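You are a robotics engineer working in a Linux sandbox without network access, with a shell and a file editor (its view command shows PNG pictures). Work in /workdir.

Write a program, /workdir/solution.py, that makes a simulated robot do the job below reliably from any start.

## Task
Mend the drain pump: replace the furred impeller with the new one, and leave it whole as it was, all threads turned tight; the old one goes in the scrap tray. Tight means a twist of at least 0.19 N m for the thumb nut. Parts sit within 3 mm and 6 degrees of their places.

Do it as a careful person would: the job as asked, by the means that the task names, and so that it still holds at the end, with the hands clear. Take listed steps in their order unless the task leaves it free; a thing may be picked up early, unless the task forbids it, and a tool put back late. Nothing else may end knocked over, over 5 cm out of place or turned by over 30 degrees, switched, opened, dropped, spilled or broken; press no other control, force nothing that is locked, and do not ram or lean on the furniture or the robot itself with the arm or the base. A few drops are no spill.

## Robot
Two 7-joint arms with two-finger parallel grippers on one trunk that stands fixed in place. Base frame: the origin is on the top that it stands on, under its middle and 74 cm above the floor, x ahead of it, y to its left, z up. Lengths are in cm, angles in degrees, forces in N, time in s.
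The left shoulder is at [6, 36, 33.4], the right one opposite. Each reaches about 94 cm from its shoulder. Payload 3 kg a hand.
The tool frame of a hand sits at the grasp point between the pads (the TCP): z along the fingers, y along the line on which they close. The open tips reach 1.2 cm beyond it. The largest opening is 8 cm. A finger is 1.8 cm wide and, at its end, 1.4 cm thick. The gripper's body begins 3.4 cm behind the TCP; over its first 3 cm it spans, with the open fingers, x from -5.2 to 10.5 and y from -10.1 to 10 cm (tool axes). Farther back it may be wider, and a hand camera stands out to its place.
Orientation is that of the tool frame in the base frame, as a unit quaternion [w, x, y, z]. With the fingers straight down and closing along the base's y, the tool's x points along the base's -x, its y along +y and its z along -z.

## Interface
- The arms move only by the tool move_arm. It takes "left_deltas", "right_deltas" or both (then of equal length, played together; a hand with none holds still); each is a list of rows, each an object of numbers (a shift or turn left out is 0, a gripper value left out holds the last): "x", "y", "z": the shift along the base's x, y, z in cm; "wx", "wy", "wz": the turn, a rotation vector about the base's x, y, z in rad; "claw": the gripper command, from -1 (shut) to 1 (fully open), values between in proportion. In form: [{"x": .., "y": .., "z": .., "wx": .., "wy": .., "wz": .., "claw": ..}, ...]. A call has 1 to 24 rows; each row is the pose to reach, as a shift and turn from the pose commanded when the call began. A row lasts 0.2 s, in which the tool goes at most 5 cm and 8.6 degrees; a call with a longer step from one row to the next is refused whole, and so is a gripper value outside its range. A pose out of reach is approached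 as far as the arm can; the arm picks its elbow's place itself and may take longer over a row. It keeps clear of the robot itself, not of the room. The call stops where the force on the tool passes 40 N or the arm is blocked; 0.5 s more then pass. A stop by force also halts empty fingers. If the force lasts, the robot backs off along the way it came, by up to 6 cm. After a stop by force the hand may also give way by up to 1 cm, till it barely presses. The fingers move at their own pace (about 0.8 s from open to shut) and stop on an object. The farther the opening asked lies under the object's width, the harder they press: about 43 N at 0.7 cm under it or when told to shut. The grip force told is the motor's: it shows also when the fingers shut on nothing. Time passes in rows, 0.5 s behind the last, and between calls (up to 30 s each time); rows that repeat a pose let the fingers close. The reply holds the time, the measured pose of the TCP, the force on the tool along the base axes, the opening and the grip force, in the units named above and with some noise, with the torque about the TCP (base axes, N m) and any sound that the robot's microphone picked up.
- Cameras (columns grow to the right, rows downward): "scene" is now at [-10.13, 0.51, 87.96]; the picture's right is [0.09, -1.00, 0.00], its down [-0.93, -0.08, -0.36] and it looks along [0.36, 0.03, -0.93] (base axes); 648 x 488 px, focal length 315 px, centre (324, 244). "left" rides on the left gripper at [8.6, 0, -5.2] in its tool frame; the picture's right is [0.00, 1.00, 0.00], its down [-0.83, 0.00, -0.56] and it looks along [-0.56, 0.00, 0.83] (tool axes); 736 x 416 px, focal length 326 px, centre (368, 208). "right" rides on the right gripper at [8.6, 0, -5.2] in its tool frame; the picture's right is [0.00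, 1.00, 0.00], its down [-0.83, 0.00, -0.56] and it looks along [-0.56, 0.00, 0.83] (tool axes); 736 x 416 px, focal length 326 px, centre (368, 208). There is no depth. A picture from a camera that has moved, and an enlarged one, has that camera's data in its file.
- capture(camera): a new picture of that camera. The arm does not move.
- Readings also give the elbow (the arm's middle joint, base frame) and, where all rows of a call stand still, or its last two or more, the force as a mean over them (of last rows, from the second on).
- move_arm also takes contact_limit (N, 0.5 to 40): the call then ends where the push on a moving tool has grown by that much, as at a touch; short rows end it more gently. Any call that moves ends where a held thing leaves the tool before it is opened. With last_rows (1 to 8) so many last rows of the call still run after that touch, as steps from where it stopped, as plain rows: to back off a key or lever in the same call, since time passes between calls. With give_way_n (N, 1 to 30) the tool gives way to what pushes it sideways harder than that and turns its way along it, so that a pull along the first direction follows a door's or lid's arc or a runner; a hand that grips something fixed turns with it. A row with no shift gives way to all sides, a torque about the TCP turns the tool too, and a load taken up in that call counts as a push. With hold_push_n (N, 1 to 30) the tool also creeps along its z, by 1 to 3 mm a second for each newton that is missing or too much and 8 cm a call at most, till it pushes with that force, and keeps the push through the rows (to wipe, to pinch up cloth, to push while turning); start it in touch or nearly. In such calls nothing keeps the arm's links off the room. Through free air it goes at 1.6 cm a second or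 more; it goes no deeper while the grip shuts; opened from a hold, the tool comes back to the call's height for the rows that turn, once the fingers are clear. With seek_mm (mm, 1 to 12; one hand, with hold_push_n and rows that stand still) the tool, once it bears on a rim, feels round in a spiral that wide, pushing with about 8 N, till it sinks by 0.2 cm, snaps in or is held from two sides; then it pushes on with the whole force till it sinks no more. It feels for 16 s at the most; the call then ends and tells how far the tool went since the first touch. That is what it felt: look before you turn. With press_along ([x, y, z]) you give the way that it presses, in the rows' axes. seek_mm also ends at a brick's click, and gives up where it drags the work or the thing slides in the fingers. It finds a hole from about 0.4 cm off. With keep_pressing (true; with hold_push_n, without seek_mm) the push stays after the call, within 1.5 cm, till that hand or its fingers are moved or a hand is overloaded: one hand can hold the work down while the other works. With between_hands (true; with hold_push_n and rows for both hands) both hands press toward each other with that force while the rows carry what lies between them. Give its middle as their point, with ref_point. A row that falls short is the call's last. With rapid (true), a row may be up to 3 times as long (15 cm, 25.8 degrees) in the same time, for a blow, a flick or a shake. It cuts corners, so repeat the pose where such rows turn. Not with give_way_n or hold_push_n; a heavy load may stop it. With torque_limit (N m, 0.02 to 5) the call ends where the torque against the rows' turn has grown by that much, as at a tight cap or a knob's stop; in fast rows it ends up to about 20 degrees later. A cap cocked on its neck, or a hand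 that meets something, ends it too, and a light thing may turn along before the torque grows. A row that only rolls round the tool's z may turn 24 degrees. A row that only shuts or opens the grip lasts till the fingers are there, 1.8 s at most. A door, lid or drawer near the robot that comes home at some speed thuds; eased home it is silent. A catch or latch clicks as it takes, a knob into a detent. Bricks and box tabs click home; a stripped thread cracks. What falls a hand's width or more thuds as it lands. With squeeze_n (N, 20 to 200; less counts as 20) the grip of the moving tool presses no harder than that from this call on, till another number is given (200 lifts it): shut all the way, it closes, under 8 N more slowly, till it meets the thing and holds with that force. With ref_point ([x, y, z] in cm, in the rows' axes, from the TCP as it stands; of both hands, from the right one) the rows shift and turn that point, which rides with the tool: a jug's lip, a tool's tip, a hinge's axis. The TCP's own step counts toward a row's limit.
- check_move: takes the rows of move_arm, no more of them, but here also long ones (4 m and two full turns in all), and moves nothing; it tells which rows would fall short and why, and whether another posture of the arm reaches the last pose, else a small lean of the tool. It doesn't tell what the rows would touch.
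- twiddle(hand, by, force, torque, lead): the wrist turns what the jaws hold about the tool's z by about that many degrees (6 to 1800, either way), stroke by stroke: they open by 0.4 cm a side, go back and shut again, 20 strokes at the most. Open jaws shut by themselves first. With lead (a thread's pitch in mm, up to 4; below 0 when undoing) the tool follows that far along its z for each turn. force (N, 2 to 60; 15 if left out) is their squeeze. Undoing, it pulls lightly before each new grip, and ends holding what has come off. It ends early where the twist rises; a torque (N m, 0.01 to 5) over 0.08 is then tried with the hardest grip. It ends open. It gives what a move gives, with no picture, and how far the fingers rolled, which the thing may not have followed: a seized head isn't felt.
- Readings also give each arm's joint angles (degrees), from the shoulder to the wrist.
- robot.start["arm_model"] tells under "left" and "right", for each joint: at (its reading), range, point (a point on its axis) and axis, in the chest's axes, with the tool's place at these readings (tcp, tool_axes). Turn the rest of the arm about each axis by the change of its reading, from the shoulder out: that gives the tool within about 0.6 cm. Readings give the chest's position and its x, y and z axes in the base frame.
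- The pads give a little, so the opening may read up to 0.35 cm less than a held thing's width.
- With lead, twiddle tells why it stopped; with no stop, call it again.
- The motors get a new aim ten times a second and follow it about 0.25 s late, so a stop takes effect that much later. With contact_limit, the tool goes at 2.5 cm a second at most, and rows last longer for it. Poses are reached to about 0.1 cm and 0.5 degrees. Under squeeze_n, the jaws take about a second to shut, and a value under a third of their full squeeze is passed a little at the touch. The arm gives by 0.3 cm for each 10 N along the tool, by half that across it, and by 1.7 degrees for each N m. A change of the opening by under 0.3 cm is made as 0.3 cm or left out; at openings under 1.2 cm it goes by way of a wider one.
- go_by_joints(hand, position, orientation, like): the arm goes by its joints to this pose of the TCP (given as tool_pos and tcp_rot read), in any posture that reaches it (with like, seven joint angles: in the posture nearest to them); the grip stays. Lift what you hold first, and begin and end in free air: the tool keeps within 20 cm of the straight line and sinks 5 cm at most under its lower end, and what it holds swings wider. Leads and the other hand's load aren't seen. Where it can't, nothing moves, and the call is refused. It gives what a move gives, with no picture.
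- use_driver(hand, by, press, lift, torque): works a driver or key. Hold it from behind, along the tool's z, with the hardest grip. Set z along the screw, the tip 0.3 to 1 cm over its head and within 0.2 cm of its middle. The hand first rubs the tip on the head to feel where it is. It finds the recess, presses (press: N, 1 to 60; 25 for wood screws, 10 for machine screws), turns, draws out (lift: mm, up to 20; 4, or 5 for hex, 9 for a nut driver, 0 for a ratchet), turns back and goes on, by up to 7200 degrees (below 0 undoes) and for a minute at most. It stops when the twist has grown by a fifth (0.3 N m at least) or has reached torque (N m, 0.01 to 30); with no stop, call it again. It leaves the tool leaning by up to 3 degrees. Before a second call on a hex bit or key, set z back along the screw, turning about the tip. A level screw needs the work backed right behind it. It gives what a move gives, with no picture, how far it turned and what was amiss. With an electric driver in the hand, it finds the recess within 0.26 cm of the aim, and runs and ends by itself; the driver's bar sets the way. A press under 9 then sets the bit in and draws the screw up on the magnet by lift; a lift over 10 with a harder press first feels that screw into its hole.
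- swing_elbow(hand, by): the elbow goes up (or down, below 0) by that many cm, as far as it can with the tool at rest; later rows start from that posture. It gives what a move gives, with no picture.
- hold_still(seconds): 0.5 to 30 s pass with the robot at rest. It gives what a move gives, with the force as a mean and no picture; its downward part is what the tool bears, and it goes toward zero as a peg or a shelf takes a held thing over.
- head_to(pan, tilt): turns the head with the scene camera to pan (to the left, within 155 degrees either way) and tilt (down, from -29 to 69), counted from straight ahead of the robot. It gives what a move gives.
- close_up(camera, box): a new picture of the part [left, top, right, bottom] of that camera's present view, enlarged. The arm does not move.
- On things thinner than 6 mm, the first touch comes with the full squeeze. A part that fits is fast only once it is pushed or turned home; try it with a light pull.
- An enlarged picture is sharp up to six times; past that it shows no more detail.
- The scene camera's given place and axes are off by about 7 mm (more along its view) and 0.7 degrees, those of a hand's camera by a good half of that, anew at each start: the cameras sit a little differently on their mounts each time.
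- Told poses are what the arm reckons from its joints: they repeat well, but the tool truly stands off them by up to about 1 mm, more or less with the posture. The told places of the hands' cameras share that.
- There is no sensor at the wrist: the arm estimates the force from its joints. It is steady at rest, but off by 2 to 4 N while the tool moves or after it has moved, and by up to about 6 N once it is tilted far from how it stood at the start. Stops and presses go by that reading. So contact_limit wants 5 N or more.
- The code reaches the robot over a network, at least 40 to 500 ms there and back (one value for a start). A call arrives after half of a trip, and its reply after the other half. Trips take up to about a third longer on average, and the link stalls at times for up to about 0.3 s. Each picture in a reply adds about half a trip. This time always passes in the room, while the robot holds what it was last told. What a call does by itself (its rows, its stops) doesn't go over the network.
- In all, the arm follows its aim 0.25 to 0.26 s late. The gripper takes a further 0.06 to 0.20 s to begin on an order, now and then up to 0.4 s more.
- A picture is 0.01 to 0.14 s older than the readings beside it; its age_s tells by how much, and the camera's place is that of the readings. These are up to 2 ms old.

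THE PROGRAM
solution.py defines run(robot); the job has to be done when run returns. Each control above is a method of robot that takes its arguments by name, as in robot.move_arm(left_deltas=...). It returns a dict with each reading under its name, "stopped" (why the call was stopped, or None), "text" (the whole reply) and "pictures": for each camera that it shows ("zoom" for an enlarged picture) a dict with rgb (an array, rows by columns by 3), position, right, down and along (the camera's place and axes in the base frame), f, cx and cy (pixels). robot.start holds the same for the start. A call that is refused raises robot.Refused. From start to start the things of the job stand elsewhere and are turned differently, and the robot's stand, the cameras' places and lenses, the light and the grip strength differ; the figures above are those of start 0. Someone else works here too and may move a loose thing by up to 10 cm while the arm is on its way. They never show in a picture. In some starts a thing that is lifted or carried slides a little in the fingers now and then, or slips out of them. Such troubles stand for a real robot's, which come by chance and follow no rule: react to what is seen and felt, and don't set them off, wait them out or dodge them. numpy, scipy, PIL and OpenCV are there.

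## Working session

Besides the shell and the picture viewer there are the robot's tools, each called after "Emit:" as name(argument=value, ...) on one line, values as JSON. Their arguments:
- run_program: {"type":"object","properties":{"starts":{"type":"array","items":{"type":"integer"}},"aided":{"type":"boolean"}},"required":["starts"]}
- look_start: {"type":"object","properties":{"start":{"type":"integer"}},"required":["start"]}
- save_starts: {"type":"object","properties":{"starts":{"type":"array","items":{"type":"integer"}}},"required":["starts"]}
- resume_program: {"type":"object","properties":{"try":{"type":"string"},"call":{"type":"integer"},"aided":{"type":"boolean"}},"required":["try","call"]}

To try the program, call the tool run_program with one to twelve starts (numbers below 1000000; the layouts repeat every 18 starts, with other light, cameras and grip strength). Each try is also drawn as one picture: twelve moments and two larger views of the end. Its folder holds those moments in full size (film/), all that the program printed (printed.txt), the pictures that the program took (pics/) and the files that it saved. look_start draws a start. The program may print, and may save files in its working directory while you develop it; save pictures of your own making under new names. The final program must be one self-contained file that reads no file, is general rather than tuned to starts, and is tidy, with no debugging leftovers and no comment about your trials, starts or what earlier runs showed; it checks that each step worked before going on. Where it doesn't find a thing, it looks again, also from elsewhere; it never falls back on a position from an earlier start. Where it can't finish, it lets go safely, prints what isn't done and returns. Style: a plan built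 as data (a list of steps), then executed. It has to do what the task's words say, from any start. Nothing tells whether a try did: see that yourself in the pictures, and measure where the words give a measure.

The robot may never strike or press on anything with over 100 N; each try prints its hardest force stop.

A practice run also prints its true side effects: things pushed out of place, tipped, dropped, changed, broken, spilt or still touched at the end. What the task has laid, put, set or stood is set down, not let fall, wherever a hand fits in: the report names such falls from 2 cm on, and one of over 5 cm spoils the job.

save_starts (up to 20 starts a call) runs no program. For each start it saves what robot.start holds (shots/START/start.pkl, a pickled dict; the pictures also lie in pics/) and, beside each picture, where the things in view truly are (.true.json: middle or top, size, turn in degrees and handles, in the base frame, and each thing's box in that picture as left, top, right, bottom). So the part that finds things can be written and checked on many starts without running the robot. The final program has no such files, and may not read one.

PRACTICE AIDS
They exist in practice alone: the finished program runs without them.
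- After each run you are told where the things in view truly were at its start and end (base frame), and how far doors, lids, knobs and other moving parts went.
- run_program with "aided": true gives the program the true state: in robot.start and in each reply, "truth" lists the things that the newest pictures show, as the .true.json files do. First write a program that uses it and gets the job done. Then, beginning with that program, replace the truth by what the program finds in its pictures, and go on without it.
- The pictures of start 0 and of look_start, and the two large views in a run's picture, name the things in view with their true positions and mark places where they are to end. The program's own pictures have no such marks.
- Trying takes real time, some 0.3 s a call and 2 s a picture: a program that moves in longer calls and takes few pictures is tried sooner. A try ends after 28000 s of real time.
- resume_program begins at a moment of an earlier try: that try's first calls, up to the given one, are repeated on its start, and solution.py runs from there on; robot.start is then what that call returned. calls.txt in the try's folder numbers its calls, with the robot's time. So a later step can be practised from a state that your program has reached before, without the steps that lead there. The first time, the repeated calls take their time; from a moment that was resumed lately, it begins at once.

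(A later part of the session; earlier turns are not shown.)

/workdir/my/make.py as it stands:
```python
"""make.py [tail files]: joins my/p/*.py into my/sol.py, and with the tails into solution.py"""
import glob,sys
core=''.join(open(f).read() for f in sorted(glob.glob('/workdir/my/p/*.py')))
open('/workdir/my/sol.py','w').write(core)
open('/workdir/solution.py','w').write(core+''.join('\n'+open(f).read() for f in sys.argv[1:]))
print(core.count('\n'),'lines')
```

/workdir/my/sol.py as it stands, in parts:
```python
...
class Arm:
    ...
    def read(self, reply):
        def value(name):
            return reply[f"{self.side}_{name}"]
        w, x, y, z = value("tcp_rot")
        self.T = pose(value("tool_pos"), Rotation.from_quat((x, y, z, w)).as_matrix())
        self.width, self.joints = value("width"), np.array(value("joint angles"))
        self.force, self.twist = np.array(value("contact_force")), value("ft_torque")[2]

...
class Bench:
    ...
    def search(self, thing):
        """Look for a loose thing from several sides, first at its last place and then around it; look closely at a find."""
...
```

View /workdir/runs/057_start329/film.png

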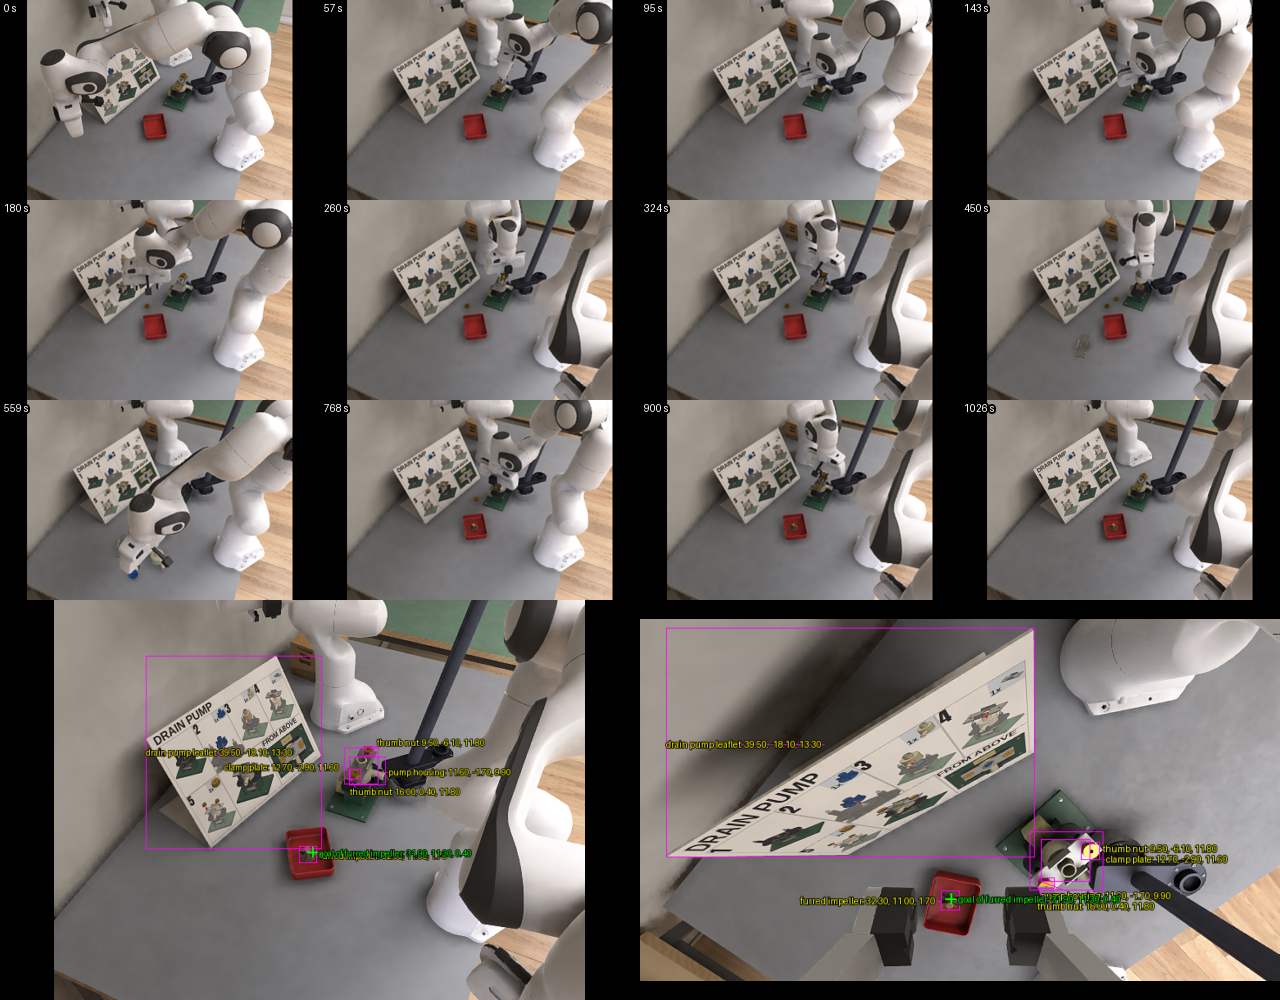

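```bash
cd /workdir && python3 my/make.py my/t_log.py && python3 - <<'E'
import ast,re,collections
s=open('my/sol.py').read(); t=ast.parse(s)
names=collections.Counter(re.findall(r'[A-Za-z_]\w*',s))
defs=[n.name for n in ast.walk(t) if isinstance(n,(ast.FunctionDef,ast.ClassDef))]+[x.id for n in t.body if isinstance(n,ast.Assign) for x in ast.walk(n.targets[0]) if isinstance(x,ast.Name)]
print('used once:',[d for d in defs if names[d]<2])
for f in ast.walk(t):
    if isinstance(f,ast.FunctionDef):
        used={n.id for n in ast.walk(f) if isinstance(n,ast.Name) and isinstance(n.ctx,ast.Load)}
        st={n.id for n in ast.walk(f) if isinstance(n,ast.Name) and isinstance(n.ctx,ast.Store)}|{a.arg for a in f.args.args}
        un=[x for x in st-used if x not in('_','self')]
        if un: print(f.name,un)
print(max(map(len,s.split('\n'))), [l for l in s.split('\n') if re.search(r'start \d|trial|debug|TODO|open\(',l)])
E
```

```text
1821 lines
used once: []
edges ['eye']
hides ['eye', 'points']
distance ['points']
edges ['eye']
edges ['eye']
130 []
```

Emit:
run_program(starts=[402,403,404,405,406,407,408,409,410,411,412,413])

```text
start 402: the program ran to its end; ended at 1214 s after 723 calls; force stops 0; side effects: none; picture: runs/058_start402/film.png
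truly, at the start (base frame, cm): new impeller middle [19.6, 28.1, 1.3], turned -154.0 degrees; pump housing middle [19.4, -3.0, 9.9], turned -90.0 degrees; clamp plate middle [21.0, -3.0, 11.6], turned -90.0 degrees; thumb nut middle [21.0, 1.6, 11.8], turned -90.0 degrees; thumb nut middle [21.0, -7.6, 11.8], turned -90.0 degrees; scrap tray top [34.7, 18.6, 0.4], turned 46.0 degrees; drain pump leaflet middle [51.2, -16.0, 13.3], turned -79.0 degrees; scrap tray middle [34.7, 18.6, 1.5], turned 46.0 degrees
truly, at the end (base frame, cm): pump housing middle [19.3, -3.0, 9.9], turned -90.0 degrees; clamp plate middle [21.1, -3.1, 11.6], turned -90.0 degrees; thumb nut middle [21.0, 1.6, 11.8], turned -144.0 degrees; thumb nut middle [21.0, -7.6, 11.8], turned -169.0 degrees
seat clamp plate: the clamp plate catches on the way down
The pump is mended.

start 403: the program ran to its end; ended at 1367 s after 588 calls; force stops 0; side effects: none; picture: runs/058_start403/film.png
truly, at the start (base frame, cm): new impeller middle [34.5, 4.3, 1.3], turned -129.0 degrees; pump housing middle [29.4, 17.0, 9.9], turned -90.0 degrees; clamp plate middle [31.0, 17.0, 11.6], turned -90.0 degrees; thumb nut middle [31.0, 21.6, 11.8], turned -90.0 degrees; thumb nut middle [31.0, 12.4, 11.8], turned -90.0 degrees; scrap tray top [26.6, 34.2, 0.4], turned -91.0 degrees; drain pump leaflet middle [50.0, 10.1, 13.3], turned -95.0 degrees; scrap tray middle [26.6, 34.2, 1.5], turned -91.0 degrees
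truly, at the end (base frame, cm): new impeller middle [31.0, 17.0, 9.0], turned 30.0 degrees; pump housing middle [29.4, 17.0, 9.9], turned -90.0 degrees; clamp plate middle [31.0, 16.9, 11.6], turned -90.0 degrees; thumb nut middle [31.0, 21.6, 11.8], turned -104.0 degrees; thumb nut middle [31.0, 12.4, 11.8], turned 151.0 degrees; furred impeller middle [28.0, 34.2, 1.7], turned -35.0 degrees; scrap tray top [26.6, 34.2, 0.4], turned -91.0 degrees
take off pump housing: the right arm was stopped: stopped in row 7 (right hand): the held thing left the tool; the commanded pose is now the measured one
take off pump housing: the right arm was stopped: stopped in row 5 (right hand): the held thing left the tool; the commanded pose is now the measured one
take off pump housing: the right arm was stopped: stopped in row 1 (right hand): the held thing left the tool; the commanded pose is now the measured one
The pump is mended.

start 404: the program ran to its end; ended at 1512 s after 699 calls; force stops 0; side effects: none; picture: runs/058_start404/film.png
truly, at the start (base frame, cm): pump housing middle [29.4, 7.0, 9.9], turned -90.0 degrees; clamp plate middle [31.0, 7.0, 11.6], turned -90.0 degrees; thumb nut middle [31.0, 11.6, 11.8], turned -90.0 degrees; thumb nut middle [31.0, 2.4, 11.8], turned -90.0 degrees; scrap tray top [49.6, 35.2, 0.4], turned -122.0 degrees; drain pump leaflet middle [54.0, -2.1, 13.3], turned -88.0 degrees; scrap tray middle [49.6, 35.2, 1.5], turned -122.0 degrees
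truly, at the end (base frame, cm): new impeller middle [31.0, 7.0, 9.0], turned -90.0 degrees; pump housing middle [29.4, 7.0, 9.9], turned -90.0 degrees; clamp plate middle [30.9, 6.9, 11.6], turned -90.0 degrees; thumb nut middle [31.0, 11.6, 11.8], turned 111.0 degrees; thumb nut middle [31.0, 2.4, 11.8], turned 1.0 degrees; furred impeller middle [49.4, 35.4, 1.7], turned -124.0 degrees; scrap tray top [49.6, 35.2, 0.4], turned -122.0 degrees
screw on left nut: the right arm was stopped: stopped in row 5 (right hand): the held thing left the tool; the commanded pose is now the measured one
screw on right nut: the right arm was stopped: stopped in row 3 (right hand): the held thing left the tool; the commanded pose is now the measured one
screw on right nut: the right arm was stopped: stopped in row 3 (right hand): the held thing left the tool; the commanded pose is now the measured one
screw on right nut: the right arm was stopped: stopped in row 3 (right hand): the held thing left the tool; the commanded pose is now the measured one
The pump is mended.

start 405: the program ran to its end; ended at 1347 s after 593 calls; force stops 0; side effects: none; picture: runs/058_start405/film.png
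truly, at the start (base frame, cm): new impeller middle [35.3, 18.1, 1.3], turned -10.0 degrees; pump housing middle [29.4, 7.0, 9.9], turned -90.0 degrees; clamp plate middle [31.0, 7.0, 11.6], turned -90.0 degrees; thumb nut middle [31.0, 11.6, 11.8], turned -90.0 degrees; thumb nut middle [31.0, 2.4, 11.8], turned -90.0 degrees; scrap tray top [17.2, 13.9, 0.4], turned 113.0 degrees; drain pump leaflet middle [56.9, 19.4, 13.3], turned -78.0 degrees; pump spares box middle [64.0, -43.0, 6.0], turned -99.0 degrees
truly, at the end (base frame, cm): new impeller middle [31.0, 7.0, 9.0], turned -150.0 degrees; pump housing middle [29.4, 7.0, 9.9], turned -91.0 degrees; clamp plate middle [30.9, 7.0, 11.6], turned -90.0 degrees; thumb nut middle [31.0, 11.6, 11.8], turned 108.0 degrees; thumb nut middle [33.7, -0.4, 1.5], turned 117.0 degrees; furred impeller middle [17.4, 13.5, 1.7], turned -67.0 degrees; scrap tray top [17.2, 13.9, 0.4], turned 113.0 degrees
take off pump housing: the right arm was stopped: stopped in row 5 (right hand): the held thing left the tool; the commanded pose is now the measured one
screw on right nut: the right arm was stopped: stopped in row 5 (right hand): the held thing left the tool; the commanded pose is now the measured one
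screw on right nut: the right nut has something in the fingers' way
screw on right nut: the right nut is out of the hands' reach
screw on right nut: the right nut is out of the hands' reach
screw on right nut: the right nut is out of the hands' reach
screw on right nut: the right nut has something in the fingers' way
screw on right nut: the right nut has something in the fingers' way
Not done: screw on right nut, stand clear

start 406: the program ran to its end; ended at 1015 s after 508 calls; force stops 0; side effects: none; picture: runs/058_start406/film.png
truly, at the start (base frame, cm): new impeller middle [34.4, -5.1, 1.3], turned 150.0 degrees; pump housing middle [29.4, 7.0, 9.9], turned -90.0 degrees; clamp plate middle [31.0, 7.0, 11.6], turned -90.0 degrees; thumb nut middle [31.0, 11.6, 11.8], turned -90.0 degrees; thumb nut middle [31.0, 2.4, 11.8], turned -90.0 degrees; scrap tray top [14.8, 16.1, 0.4], turned 18.0 degrees; drain pump leaflet middle [57.5, 9.4, 13.3], turned -106.0 degrees; pump spares box middle [64.0, -43.0, 6.0], turned -99.0 degrees
truly, at the end (base frame, cm): new impeller middle [31.0, 7.0, 9.0], turned 90.0 degrees; pump housing middle [29.4, 7.0, 9.9], turned -89.0 degrees; clamp plate middle [30.9, 6.9, 11.6], turned -90.0 degrees; thumb nut middle [31.0, 11.6, 11.8], turned -153.0 degrees; thumb nut middle [31.0, 2.4, 11.8], turned -153.0 degrees; furred impeller middle [15.2, 14.8, 1.7], turned -71.0 degrees; scrap tray top [14.8, 16.1, 0.4], turned 18.0 degrees
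The pump is mended.

start 407: the program ran to its end; ended at 1012 s after 452 calls; force stops 0; side effects: none; picture: runs/058_start407/film.png
truly, at the start (base frame, cm): new impeller middle [22.9, 22.9, 1.3], turned -39.0 degrees; pump housing middle [29.4, 7.0, 9.9], turned -90.0 degrees; clamp plate middle [31.0, 7.0, 11.6], turned -90.0 degrees; thumb nut middle [31.0, 11.6, 11.8], turned -90.0 degrees; thumb nut middle [31.0, 2.4, 11.8], turned -90.0 degrees; scrap tray top [42.6, 19.6, 0.4], turned 45.0 degrees; drain pump leaflet middle [66.1, 12.4, 13.3], turned -92.0 degrees; scrap tray middle [42.6, 19.6, 1.5], turned 45.0 degrees
truly, at the end (base frame, cm): new impeller middle [31.0, 7.0, 9.0], turned -89.0 degrees; pump housing middle [29.4, 7.0, 9.9], turned -90.0 degrees; clamp plate middle [31.0, 6.9, 11.6], turned -90.0 degrees; thumb nut middle [31.0, 11.6, 11.8], turned -147.0 degrees; thumb nut middle [31.0, 2.4, 11.8], turned -164.0 degrees; furred impeller middle [42.8, 19.3, 1.7], turned -78.0 degrees; scrap tray top [42.6, 19.6, 0.4], turned 45.0 degrees
The pump is mended.

start 408: the program ran to its end; ended at 917 s after 471 calls; force stops 0; side effects: none; picture: runs/058_start408/film.png
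truly, at the start (base frame, cm): new impeller middle [34.0, 4.4, 1.3], turned -56.0 degrees; pump housing middle [24.4, 2.0, 9.9], turned -90.0 degrees; clamp plate middle [26.0, 2.0, 11.6], turned -90.0 degrees; thumb nut middle [26.0, 6.6, 11.8], turned -90.0 degrees; thumb nut middle [26.0, -2.6, 11.8], turned -90.0 degrees; furred impeller middle [26.0, 2.0, 9.0], turned -90.0 degrees; scrap tray top [18.8, 16.7, 0.4], turned -120.0 degrees; drain pump leaflet middle [55.3, 8.4, 13.3], turned -87.0 degrees; pump spares box middle [59.0, -48.0, 6.0], turned -99.0 degrees
truly, at the end (base frame, cm): new impeller middle [26.0, 2.0, 9.0], turned -150.0 degrees; pump housing middle [24.4, 2.0, 9.9], turned -91.0 degrees; clamp plate middle [26.0, 1.9, 11.6], turned -89.0 degrees; thumb nut middle [26.0, 6.6, 11.8], turned -137.0 degrees; thumb nut middle [26.0, -2.6, 11.8], turned -134.0 degrees; furred impeller middle [20.1, 16.1, 1.7], turned -28.0 degrees; scrap tray top [18.8, 16.7, 0.4], turned -120.0 degrees
seat pump housing: the pump housing catches on the way down
The pump is mended.

start 409: the program ran to its end; ended at 1167 s after 623 calls; force stops 1, the hardest at 40 N; side effects: none; picture: runs/058_start409/film.png
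truly, at the start (base frame, cm): new impeller middle [34.2, 0.8, 1.3], turned 38.0 degrees; pump housing middle [24.4, 2.0, 9.9], turned -90.0 degrees; clamp plate middle [26.0, 2.0, 11.6], turned -90.0 degrees; thumb nut middle [26.0, 6.6, 11.8], turned -90.0 degrees; thumb nut middle [26.0, -2.6, 11.8], turned -90.0 degrees; scrap tray top [27.4, 19.7, 0.4], turned 53.0 degrees; drain pump leaflet middle [57.3, 7.9, 13.3], turned -97.0 degrees
truly, at the end (base frame, cm): new impeller middle [26.0, 2.0, 9.0], turned -30.0 degrees; pump housing middle [24.4, 2.0, 9.9], turned -90.0 degrees; clamp plate middle [26.0, 1.9, 11.6], turned -90.0 degrees; thumb nut middle [26.0, 6.6, 11.8], turned -163.0 degrees; thumb nut middle [26.0, -2.6, 11.8], turned -172.0 degrees; furred impeller middle [27.7, 19.5, 1.7], turned -69.0 degrees; scrap tray top [27.4, 19.7, 0.4], turned 53.0 degrees
take off clamp plate: the right arm was stopped: stopped in row 17 (right hand): the force on the tool passed its limit at 40 N (the readings are from after the stop); the commanded pose is now the measured one
The pump is mended.

start 410: the program ran to its end; ended at 1061 s after 487 calls; force stops 0; side effects: none; picture: runs/058_start410/film.png
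truly, at the start (base frame, cm): new impeller middle [19.5, 26.2, 1.3], turned 94.0 degrees; pump housing middle [29.4, 7.0, 9.9], turned -90.0 degrees; clamp plate middle [31.0, 7.0, 11.6], turned -90.0 degrees; thumb nut middle [31.0, 11.6, 11.8], turned -90.0 degrees; thumb nut middle [31.0, 2.4, 11.8], turned -90.0 degrees; scrap tray top [25.8, 40.2, 0.4], turned -99.0 degrees; drain pump leaflet middle [61.7, 13.6, 13.3], turned -81.0 degrees; scrap tray middle [25.8, 40.2, 1.5], turned -99.0 degrees
truly, at the end (base frame, cm): new impeller middle [31.0, 7.0, 9.0], turned 91.0 degrees; pump housing middle [29.4, 7.0, 9.9], turned -90.0 degrees; clamp plate middle [31.0, 6.9, 11.6], turned -89.0 degrees; thumb nut middle [31.0, 11.6, 11.8], turned -156.0 degrees; thumb nut middle [31.0, 2.4, 11.8], turned 175.0 degrees; furred impeller middle [26.5, 38.1, 1.7], turned 51.0 degrees; scrap tray top [25.8, 40.2, 0.4], turned -99.0 degrees
screw on right nut: the right nut catches on the way down
The pump is mended.

start 411: the program ran to its end; ended at 1251 s after 752 calls; force stops 0; side effects: none; picture: runs/058_start411/film.png
truly, at the start (base frame, cm): new impeller middle [10.1, 19.4, 1.3], turned 80.0 degrees; pump housing middle [24.4, 2.0, 9.9], turned -90.0 degrees; clamp plate middle [26.0, 2.0, 11.6], turned -90.0 degrees; thumb nut middle [26.0, 6.6, 11.8], turned -90.0 degrees; thumb nut middle [26.0, -2.6, 11.8], turned -90.0 degrees; furred impeller middle [26.0, 2.0, 9.0], turned -90.0 degrees; scrap tray top [36.6, 21.2, 0.4], turned -95.0 degrees; drain pump leaflet middle [56.8, 11.1, 13.3], turned -84.0 degrees; scrap tray middle [36.6, 21.2, 1.5], turned -95.0 degrees
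truly, at the end (base frame, cm): new impeller middle [26.0, 2.0, 9.0], turned 90.0 degrees; pump housing middle [24.4, 2.0, 9.9], turned -90.0 degrees; clamp plate middle [25.9, 1.9, 11.6], turned -90.0 degrees; thumb nut middle [26.0, 6.6, 11.8], turned -147.0 degrees; thumb nut middle [26.0, -2.6, 11.8], turned -140.0 degrees; furred impeller middle [36.7, 21.1, 1.7], turned -32.0 degrees; scrap tray top [36.6, 21.2, 0.4], turned -95.0 degrees
The pump is mended.

start 412: the program ran to its end; ended at 823 s after 420 calls; force stops 0; side effects: none; picture: runs/058_start412/film.png
truly, at the start (base frame, cm): new impeller middle [28.7, 23.1, 1.3], turned -160.0 degrees; pump housing middle [29.4, 7.0, 9.9], turned -90.0 degrees; clamp plate middle [31.0, 7.0, 11.6], turned -90.0 degrees; thumb nut middle [31.0, 11.6, 11.8], turned -90.0 degrees; thumb nut middle [31.0, 2.4, 11.8], turned -90.0 degrees; furred impeller middle [31.0, 7.0, 9.0], turned -90.0 degrees; scrap tray top [15.9, 15.1, 0.4], turned 127.0 degrees; drain pump leaflet middle [58.2, -5.0, 13.3], turned -73.0 degrees
truly, at the end (base frame, cm): new impeller middle [31.0, 7.0, 9.0], turned -90.0 degrees; pump housing middle [29.4, 7.0, 9.9], turned -90.0 degrees; clamp plate middle [31.1, 6.9, 11.6], turned -90.0 degrees; thumb nut middle [31.0, 11.6, 11.8], turned -154.0 degrees; thumb nut middle [31.0, 2.4, 11.8], turned -170.0 degrees; furred impeller middle [16.1, 14.7, 1.7], turned -81.0 degrees; scrap tray top [15.9, 15.1, 0.4], turned 127.0 degrees
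The pump is mended.

start 413: the program ran to its end; ended at 1045 s after 491 calls; force stops 0; side effects: none; picture: runs/058_start413/film.png
truly, at the start (base frame, cm): new impeller middle [43.0, 19.3, 1.3], turned 76.0 degrees; pump housing middle [29.4, 2.0, 9.9], turned -90.0 degrees; clamp plate middle [31.0, 2.0, 11.6], turned -90.0 degrees; thumb nut middle [31.0, 6.6, 11.8], turned -90.0 degrees; thumb nut middle [31.0, -2.6, 11.8], turned -90.0 degrees; scrap tray top [36.4, 33.9, 0.4], turned -122.0 degrees; drain pump leaflet middle [61.3, -7.6, 13.3], turned -87.0 degrees; scrap tray middle [36.4, 33.9, 1.5], turned -122.0 degrees
truly, at the end (base frame, cm): pump housing middle [29.4, 2.0, 9.9], turned -90.0 degrees; clamp plate middle [31.0, 1.9, 11.6], turned -91.0 degrees; thumb nut middle [31.0, 6.6, 11.8], turned -172.0 degrees; thumb nut middle [31.0, -2.6, 11.8], turned -179.0 degrees
The pump is mended.
```

```bash
cd /workdir; awk '/==== screw_on right/{f=1} f' runs/058_start405/log.txt | grep -v "best_fit\|  pic\|  ck \|sweep" | cut -c1-185 | head -120
```

```text
[427 915s] ==== screw_on right nut
[428 918s]   POSTURE swing_elbow right 0 [30.98, 11.58, 18.62] [34.6, 11.3, 27.8, 129.3, -7.9, 40.7, -153.1] [14.8, -25.22, 63.01] None chest axes: [[1.0, 0.0, 0.0], [0.0, 1.0, 0.0], [0
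[430 924s]   mv r 21  [34.01, -8.08, 7.48] F [-1.4, -1.6, 0.5] Tz -0.01 w 2.98 g 0.1 j [38, 9, 6, -28] e 63  
[430 924s] go_over right nut ('right', 0, array([75., -0.,  0.]), 0) cpu0.3
[431 924s] see_loose right nut True (33.98 -8.10 -0.00 y-179.9 l0.0) cpu0.4
[432 927s]   mv r 7 {'contact_limit': 8.0} [33.98, -8.06, 4.23] F [-0.9, -0.2, -0.1] Tz -0.2 w 2.98 g 0.0 j [40, 16, 4, -25] e 61  
[433 931s]   mv r 14 {'contact_limit': 8.0} [33.96, -8.14, 1.51] F [-0.2, -0.6, 1.8] Tz -0.08 w 2.98 g 0.2 j [42, 22, 2, -24] e 60  
[435 933s]   mv r 1 {'squeeze_n': 200} [33.97, -8.15, 1.53] F [-0.17, -0.66, 1.77] Tz -0.1 w 2.4 g 45.9 j [42, 21, 2, -24] e 60  
[436 935s]   mv r 5 {'contact_limit': 10} [33.98, -8.11, 4.01] F [-0.5, -1.5, -0.7] Tz -0.17 w 2.4 g 46.5 j [40, 16, 4, -25] e 61  
[437 936s]   mv r 3  [33.96, -8.16, 7.51] F [0.0, -1.0, -1.6] Tz -0.17 w 2.4 g 45.7 j [37, 9, 6, -27] e 63  
[439 939s]   mv r 8  [32.05, -1.36, 14.68] F [-0.7, -0.3, -1.0] Tz -0.04 w 0.0 g 35.5 j [40, 1, 13, -41] e 65 row 5 (right hand): the held thing left the tool; the commanded pose is now
[439 939s] !!!! TROUBLE the right arm was stopped: stopped in row 5 (right hand): the held thing left the tool; the commanded pose is now the measured one
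[440 940s]   mv r 1  [32.05, -1.34, 14.69] F [-0.99, -1.21, -1.82] Tz -0.12 w 3.01 g 0.0 j [40, 1, 13, -41] e 65  
[441 943s]   mv r 11 {'contact_limit': 15} [31.97, -1.39, 20.01] F [-0.7, -0.3, -1.0] Tz -0.09 w 3.01 g 0.1 j [40, -7, 14, -44] e 66  
[443 946s]   mv r 5  [33.97, -8.79, 21.86] F [-1.0, 0.5, -1.0] Tz -0.05 w 8.0 g 0.0 j [38, -17, 7, -63] e 66  
[446 952s]   mv r 16  [38.72, 2.57, 21.79] F [-0.8, -1.9, -0.4] Tz -0.15 w 8.0 g 0.1 j [46, 2, 4, -160] e 65  
[449 958s]   mv r 24  [27.54, 1.04, 21.72] F [0.1, -0.7, -0.1] Tz -0.01 w 8.0 g 0.2 j [42, -10, 18, 25] e 66  
[450 961s]   mv r 7  [24.69, 0.71, 21.78] F [-0.5, 0.6, 0.4] Tz -0.1 w 8.0 g 0.1 j [42, -14, 21, 72] e 66  
[451 961s] see_fallen right nut reach15 0.81 (33.68 -0.43 0.36 y0.8 l0.8) TRUE [] cpu8.0
[453 975s]   mv r 18  [34.36, -3.02, 8.85] F [-1.8, -1.0, 1.3] Tz -0.15 w 8.0 g 0.0 j [42, 11, 10, -99] e 63  
[456 982s]   mv r 24  [35.53, -3.68, 14.47] F [-0.7, -1.7, -1.7] Tz -0.28 w 8.0 g 0.1 j [37, 2, 5, 54] e 65  
[457 983s]   mv r 2  [35.54, -3.63, 8.44] F [0.1, -2.6, -1.2] Tz -0.25 w 8.0 g 0.0 j [41, 13, 2, 43] e 62  
[460 986s]   mv r 7  [35.05, -1.22, 9.14] F [-1.3, -1.0, -0.5] Tz -0.12 w 8.0 g 0.1 j [49, 13, -1, 51] e 62  
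[461 986s] see_fallen right nut reach3 0.78 (33.69 -0.42 2.20 y-107.8 l179.4) TRUE [] cpu5.2
[461 986s] note_lie right nut (33.69 -0.42 2.20 y-54.8 l179.4) on None cpu0.0
[461 986s] ==== screw_on right nut
[463 1001s]   mv r 24  [33.76, -0.81, 12.75] F [-1.0, -1.9, -1.3] Tz -0.11 w 3.33 g 0.1 j [60, 6, -10, -125] e 64  
[464 1002s]   mv r 2  [33.8, -0.79, 8.22] F [-1.5, -2.1, -1.5] Tz -0.24 w 3.33 g 0.0 j [64, 14, -13, -136] e 62  
[464 1002s] go_over right nut ('right', 1, array([110., -29.,  -0.]), 95) cpu2.3
[465 1002s] see_loose right nut True (33.70 -0.43 2.19 y-54.8 l179.5) cpu0.3
[466 1005s]   mv r 7 {'contact_limit': 8.0} [33.88, -0.79, 4.97] F [0.0, -1.4, 0.0] Tz -0.12 w 3.33 g 0.1 j [62, 20, -12, -143] e 60  
[467 1007s]   mv r 14 {'contact_limit': 8.0} [33.78, -0.73, 4.91] F [-0.1, -1.8, -1.2] Tz -0.16 w 3.33 g 0.0 j [62, 20, -11, -144] e 60 row 4 (right hand): the force on the tool changed
[467 1007s] !!!! TROUBLE the right nut has something in the fingers' way
[468 1008s]   mv r 1  [33.79, -0.73, 4.9] F [-0.09, -2.1, -0.99] Tz -0.18 w 3.94 g 0.0 j [62, 20, -11, -144] e 60  
[469 1012s]   mv r 12 {'contact_limit': 15} [33.78, -0.75, 10.86] F [-0.2, -2.1, -3.1] Tz -0.2 w 3.94 g 0.0 j [62, 9, -13, -131] e 63  
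[471 1015s]   mv r 7  [33.76, -8.09, 21.75] F [-0.3, 0.3, -1.7] Tz -0.01 w 7.94 g 0.0 j [51, -16, -6, -43] e 66  
[474 1021s]   mv r 17  [40.29, 3.38, 21.75] F [-0.3, -2.0, -0.8] Tz -0.17 w 7.94 g 0.1 j [57, 5, -8, -162] e 64  
[477 1028s]   mv r 24  [29.18, 1.94, 21.84] F [0.3, -0.6, -0.8] Tz -0.15 w 7.94 g 0.0 j [61, -8, -3, 28] e 66  
[478 1030s]   mv r 7  [26.28, 1.58, 21.86] F [-0.3, -1.0, -1.3] Tz -0.02 w 7.94 g 0.0 j [58, -10, 4, 75] e 66  
[479 1030s] see_fallen right nut reach15 0.81 (33.65 -0.42 0.40 y0.1 l2.6) TRUE [] cpu8.0
[481 1043s]   mv r 16  [33.69, -3.09, 8.9] F [-1.6, -1.3, -0.5] Tz -0.03 w 7.94 g 0.0 j [58, 11, -3, -92] e 63  
[484 1050s]   mv r 24  [35.5, -3.62, 8.42] F [-0.2, -1.7, -0.3] Tz -0.12 w 7.94 g 0.0 j [53, 13, -10, 41] e 62  
[487 1054s]   mv r 7  [35.1, -1.19, 9.23] F [-1.7, -0.6, -0.5] Tz -0.09 w 7.94 g 0.0 j [60, 14, -12, 49] e 62  
[488 1054s] see_fallen right nut reach3 0.76 (33.73 -0.39 0.31 y-0.4 l0.9) TRUE [] cpu5.6
[488 1054s] note_lie right nut (33.73 -0.39 0.31 y-54.4 l0.9) on None cpu0.0
[488 1054s] ==== screw_on right nut
[488 1054s] go_over right nut False cpu1.2
[488 1054s] SHOVE right nut (33.73 -0.39 0.31 y-54.4 l0.9)
[488 1054s] !!!! TROUBLE the right nut is out of the hands' reach
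[489 1066s]   mv r 1  [35.1, -1.2, 9.22] F [-1.74, -0.65, -0.36] Tz -0.07 w 7.94 g 0.1 j [60, 14, -12, 49] e 62  
[490 1069s]   mv r 12 {'contact_limit': 15} [35.06, -1.27, 15.28] F [-0.7, -1.5, -2.0] Tz -0.13 w 7.94 g 0.0 j [61, 4, -14, 57] e 64  
[492 1074s]   mv r 18  [33.66, -8.12, 21.84] F [-0.3, -0.2, -0.8] Tz 0.0 w 7.94 g 0.1 j [65, -17, -20, -38] e 66  
[495 1080s]   mv r 17  [40.41, 3.48, 21.74] F [-1.0, -0.8, 0.1] Tz -0.05 w 7.94 g 0.1 j [72, 5, -23, -163] e 64  
[498 1086s]   mv r 24  [29.33, 2.01, 21.82] F [0.1, -1.4, 0.1] Tz -0.17 w 7.94 g 0.0 j [77, -8, -19, 29] e 66  
[499 1089s]   mv r 7  [26.32, 1.61, 21.81] F [0.6, -0.1, -0.6] Tz -0.06 w 7.94 g 0.0 j [72, -11, -11, 79] e 66  
[500 1089s] see_fallen right nut reach15 0.77 (33.67 -0.40 0.40 y0.1 l0.8) TRUE [] cpu8.2
[502 1102s]   mv r 16  [33.68, -3.1, 8.93] F [-0.2, -0.4, 0.6] Tz -0.09 w 7.94 g 0.1 j [76, 12, -19, -96] e 63  
[505 1109s]   mv r 24  [35.52, -3.59, 8.47] F [-0.2, -1.6, -0.5] Tz -0.15 w 7.94 g 0.1 j [70, 15, -27, 39] e 62  
[508 1113s]   mv r 7  [35.02, -1.2, 9.22] F [-0.4, -2.2, -1.2] Tz -0.14 w 7.94 g 0.0 j [77, 15, -28, 44] e 62  
[509 1113s] see_fallen right nut reach3 0.81 (33.67 -0.41 0.36 y-0.1 l1.1) TRUE [] cpu5.7
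[509 1113s] note_lie right nut (33.67 -0.41 0.36 y-54.1 l1.1) on None cpu0.0
[509 1113s] ==== screw_on right nut
[509 1113s] go_over right nut False cpu1.3
[509 1113s] SHOVE right nut (33.67 -0.41 0.36 y-54.1 l1.1)
[509 1113s] !!!! TROUBLE the right nut is out of the hands' reach
[510 1125s]   mv r 1  [35.03, -1.2, 9.23] F [-0.4, -2.14, -1.29] Tz -0.15 w 7.94 g 0.0 j [77, 15, -28, 44] e 62  
[511 1128s]   mv r 12 {'contact_limit': 15} [35.06, -1.26, 15.17] F [-1.5, -1.5, -2.3] Tz -0.21 w 7.94 g 0.1 j [79, 5, -31, 55] e 64  
[513 1133s]   mv r 18  [33.69, -8.12, 21.78] F [-0.5, 0.7, -0.7] Tz -0.22 w 7.94 g 0.0 j [82, -20, -38, -32] e 65  
[516 1139s]   mv r 17  [40.34, 3.39, 21.75] F [-0.5, -2.4, -0.2] Tz -0.16 w 7.94 g 0.1 j [100, 8, -52, -168] e 64  
[518 1141s]   POSTURE swing_elbow right 0 [40.33, 3.39, 21.76] [100.5, 7.6, -51.9, 130.9, 8.9, 44.8, -167.6] [10.69, -25.81, 64.1] None chest axes: [[1.0, 0.0, 0.0], [0.0, 1.0, 0.0], [0
[520 1147s]   mv r 24  [29.16, 1.96, 21.8] F [0.1, -0.4, -0.2] Tz 0.0 w 7.94 g 0.0 j [100, -10, -42, 35] e 66  
[521 1149s]   mv r 7  [26.31, 1.63, 21.85] F [0.4, -1.0, 0.1] Tz -0.09 w 7.94 g 0.0 j [93, -12, -32, 84] e 66  
[522 1149s] see_fallen right nut reach15 0.84 (33.67 -0.43 0.38 y-54.1 l1.6) TRUE [] cpu8.7
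[524 1163s]   mv r 16  [33.64, -3.11, 8.91] F [-0.3, -2.5, -0.4] Tz 0.05 w 7.94 g 0.1 j [96, 14, -39, -99] e 63  
[527 1170s]   mv r 24  [35.58, -3.61, 8.37] F [0.3, -2.0, -0.8] Tz -0.13 w 7.94 g 0.0 j [84, 18, -40, 38] e 62  
[529 1173s]   POSTURE swing_elbow right 0 [35.55, -3.63, 8.42] [65.1, 14.1, -21.5, 145.0, 71.1, 36.3, 39.8] [15.1, -23.49, 62.2] None chest axes: [[1.0, 0.0, 0.0], [0.0, 1.0, 0.0], [0.0
[531 1176s]   mv r 7  [35.06, -1.21, 9.15] F [-1.0, -2.3, -0.3] Tz -0.23 w 7.94 g 0.0 j [72, 15, -23, 45] e 62  
[532 1176s] see_fallen right nut reach3 0.83 (33.67 -0.40 0.34 y-54.5 l0.9) TRUE [] cpu5.6
[532 1176s] note_lie right nut (33.67 -0.40 0.34 y-54.5 l0.9) on None cpu0.0
[532 1176s] ==== screw_on right nut
[532 1176s] go_over right nut False cpu1.3
[532 1176s] SHOVE right nut (33.67 -0.40 0.34 y-54.5 l0.9)
[532 1176s] !!!! TROUBLE the right nut is out of the hands' reach
[533 1188s]   mv r 1  [35.06, -1.23, 9.18] F [-0.93, -2.17, -0.08] Tz -0.23 w 7.94 g 0.1 j [72, 15, -23, 45] e 62  
[534 1191s]   mv r 12 {'contact_limit': 15} [35.06, -1.29, 15.17] F [0.5, -1.2, -1.9] Tz -0.08 w 7.94 g 0.0 j [73, 5, -26, 55] e 64  
[536 1196s]   mv r 18  [33.64, -8.09, 21.87] F [-0.5, -0.3, -0.3] Tz -0.16 w 7.94 g 0.0 j [74, -19, -30, -35] e 66  
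[539 1202s]   mv r 18  [40.35, 3.39, 21.75] F [-0.8, -2.0, -0.2] Tz -0.15 w 7.94 g 0.0 j [86, 6, -38, -165] e 64  
[542 1208s]   mv r 24  [29.23, 2.02, 21.8] F [-0.4, -0.8, -0.8] Tz -0.03 w 7.94 g 0.1 j [88, -8, -30, 32] e 66  
[543 1211s]   mv r 7  [26.26, 1.61, 21.8] F [0.7, 0.0, -0.5] Tz -0.19 w 7.94 g 0.1 j [86, -11, -25, 82] e 66  
[544 1211s] see_fallen right nut reach15 0.81 (33.55 -0.38 0.42 y-0.2 l7.4) TRUE [] cpu8.4
[546 1225s]   mv r 16  [33.67, -3.02, 8.87] F [-0.4, -1.6, 0.6] Tz 0.0 w 7.94 g 0.0 j [89, 13, -32, -98] e 63  
[549 1232s]   mv r 24  [35.36, -3.68, 8.46] F [-0.5, -0.8, -0.1] Tz -0.1 w 7.94 g 0.1 j [82, 16, -38, 38] e 62  
[552 1235s]   mv r 7  [35.11, -1.19, 9.28] F [-0.8, -2.7, -1.3] Tz -0.15 w 7.94 g 0.0 j [89, 18, -39, 41] e 62  
[553 1235s] see_fallen right nut reach3 0.80 (33.69 -0.42 2.16 y-179.9 l179.1) TRUE [] cpu5.6
[553 1235s] note_lie right nut (33.69 -0.42 2.16 y55.1 l179.1) on None cpu0.0
[553 1235s] ==== screw_on right nut
[555 1250s]   mv r 24  [33.72, -0.77, 8.22] F [-1.5, -0.3, -0.6] Tz -0.21 w 3.26 g 0.0 j [161, -32, -122, -68] e 58  
[555 1250s] go_over right nut ('right', 1, array([100., -30.,  -1.]), 95) cpu2.3
[556 1250s] see_loose right nut True (33.66 -0.45 2.20 y55.1 l179.2) cpu0.3
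[557 1256s]   mv r 7 {'contact_limit': 8.0} [33.72, -0.76, 4.94] F [-0.8, -2.4, -0.1] Tz -0.14 w 3.26 g 0.2 j [134, -79, -116, -3] e 36  
[558 1258s]   mv r 14 {'contact_limit': 8.0} [33.74, -0.78, 4.86] F [-1.3, -2.0, -0.1] Tz -0.18 w 3.26 g 0.1 j [134, -79, -116, -3] e 36 row 4 (right hand): the force on the tool change
[558 1258s] !!!! TROUBLE the right nut has something in the fingers' way
[559 1259s]   mv r 1  [33.74, -0.76, 4.91] F [-1.22, -2.39, 0.1] Tz -0.16 w 3.84 g 0.2 j [134, -79, -116, -2] e 36  
[560 1262s]   mv r 12 {'contact_limit': 15} [33.69, -0.83, 10.92] F [0.3, -2.0, -1.9] Tz -0.16 w 3.84 g 0.0 j [130, -75, -107, -4] e 40  
[561 1265s]   POSTURE swing_elbow right 0 [33.73, -0.82, 10.87] [152.5, -30.3, -115.7, 156.9, -13.7, -3.2, -55.7] [26.3, -38.21, 58.91] None chest axes: [[1.0, 0.0, 0.0], [0.0, 1.0, 0.0
[563 1268s]   mv r 7  [33.67, -8.12, 21.77] F [0.5, 0.7, -1.5] Tz -0.11 w 7.97 g 0.1 j [94, -24, -51, -25] e 64  
[565 1271s]   POSTURE swing_elbow right 0 [33.68, -8.12, 21.77] [70.1, -17.9, -26.1, 155.1, -12.0, 41.7, -36.1] [8.48, -39.71, 65.71] None chest axes: [[1.0, 0.0, 0.0], [0.0, 1.0, 0.0],
[567 1276s]   mv r 17  [40.28, 3.45, 21.83] F [-0.6, -2.5, -0.7] Tz -0.2 w 7.97 g 0.1 j [79, 5, -30, -164] e 64  
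[570 1282s]   mv r 24  [29.11, 1.93, 21.84] F [1.5, -0.2, -1.1] Tz -0.02 w 7.97 g 0.1 j [81, -8, -23, 30] e 66  
[571 1285s]   mv r 7  [26.31, 1.46, 21.84] F [-0.2, 0.0, -0.6] Tz 0.02 w 7.97 g 0.1 j [80, -11, -19, 80] e 66  
[572 1285s] see_fallen right nut reach15 0.82 (33.63 -0.43 0.37 y-0.0 l2.5) TRUE [] cpu8.6
[574 1299s]   mv r 16  [33.6, -3.09, 8.78] F [-0.8, -1.8, 0.9] Tz -0.08 w 7.97 g 0.1 j [82, 12, -25, -96] e 63  
[577 1306s]   mv r 24  [35.52, -3.59, 8.5] F [0.1, -1.9, -1.3] Tz -0.18 w 7.97 g 0.1 j [75, 15, -32, 39] e 62  
[580 1310s]   mv r 7  [35.08, -1.23, 9.14] F [0.2, -2.3, 0.1] Tz -0.2 w 7.97 g 0.0 j [82, 16, -33, 43] e 62  
[581 1310s] see_fallen right nut reach3 0.75 (33.74 -0.39 2.09 y-179.6 l178.8) TRUE [] cpu5.8
[581 1310s] note_lie right nut (33.74 -0.39 2.09 y-54.6 l178.8) on None cpu0.0
[581 1310s] ==== screw_on right nut
[583 1324s]   mv r 24  [34.06, -0.71, 17.15] F [-0.7, -0.3, -0.8] Tz -0.08 w 3.33 g 0.0 j [104, 0, -57, -119] e 65  
[584 1326s]   mv r 6  [34.03, -0.64, 8.12] F [0.4, -1.4, -0.8] Tz -0.16 w 3.33 g 0.1 j [95, 26, -50, -152] e 60  
[584 1326s] go_over right nut ('right', 1, array([140., -31.,  -1.]), 95) cpu2.1
```

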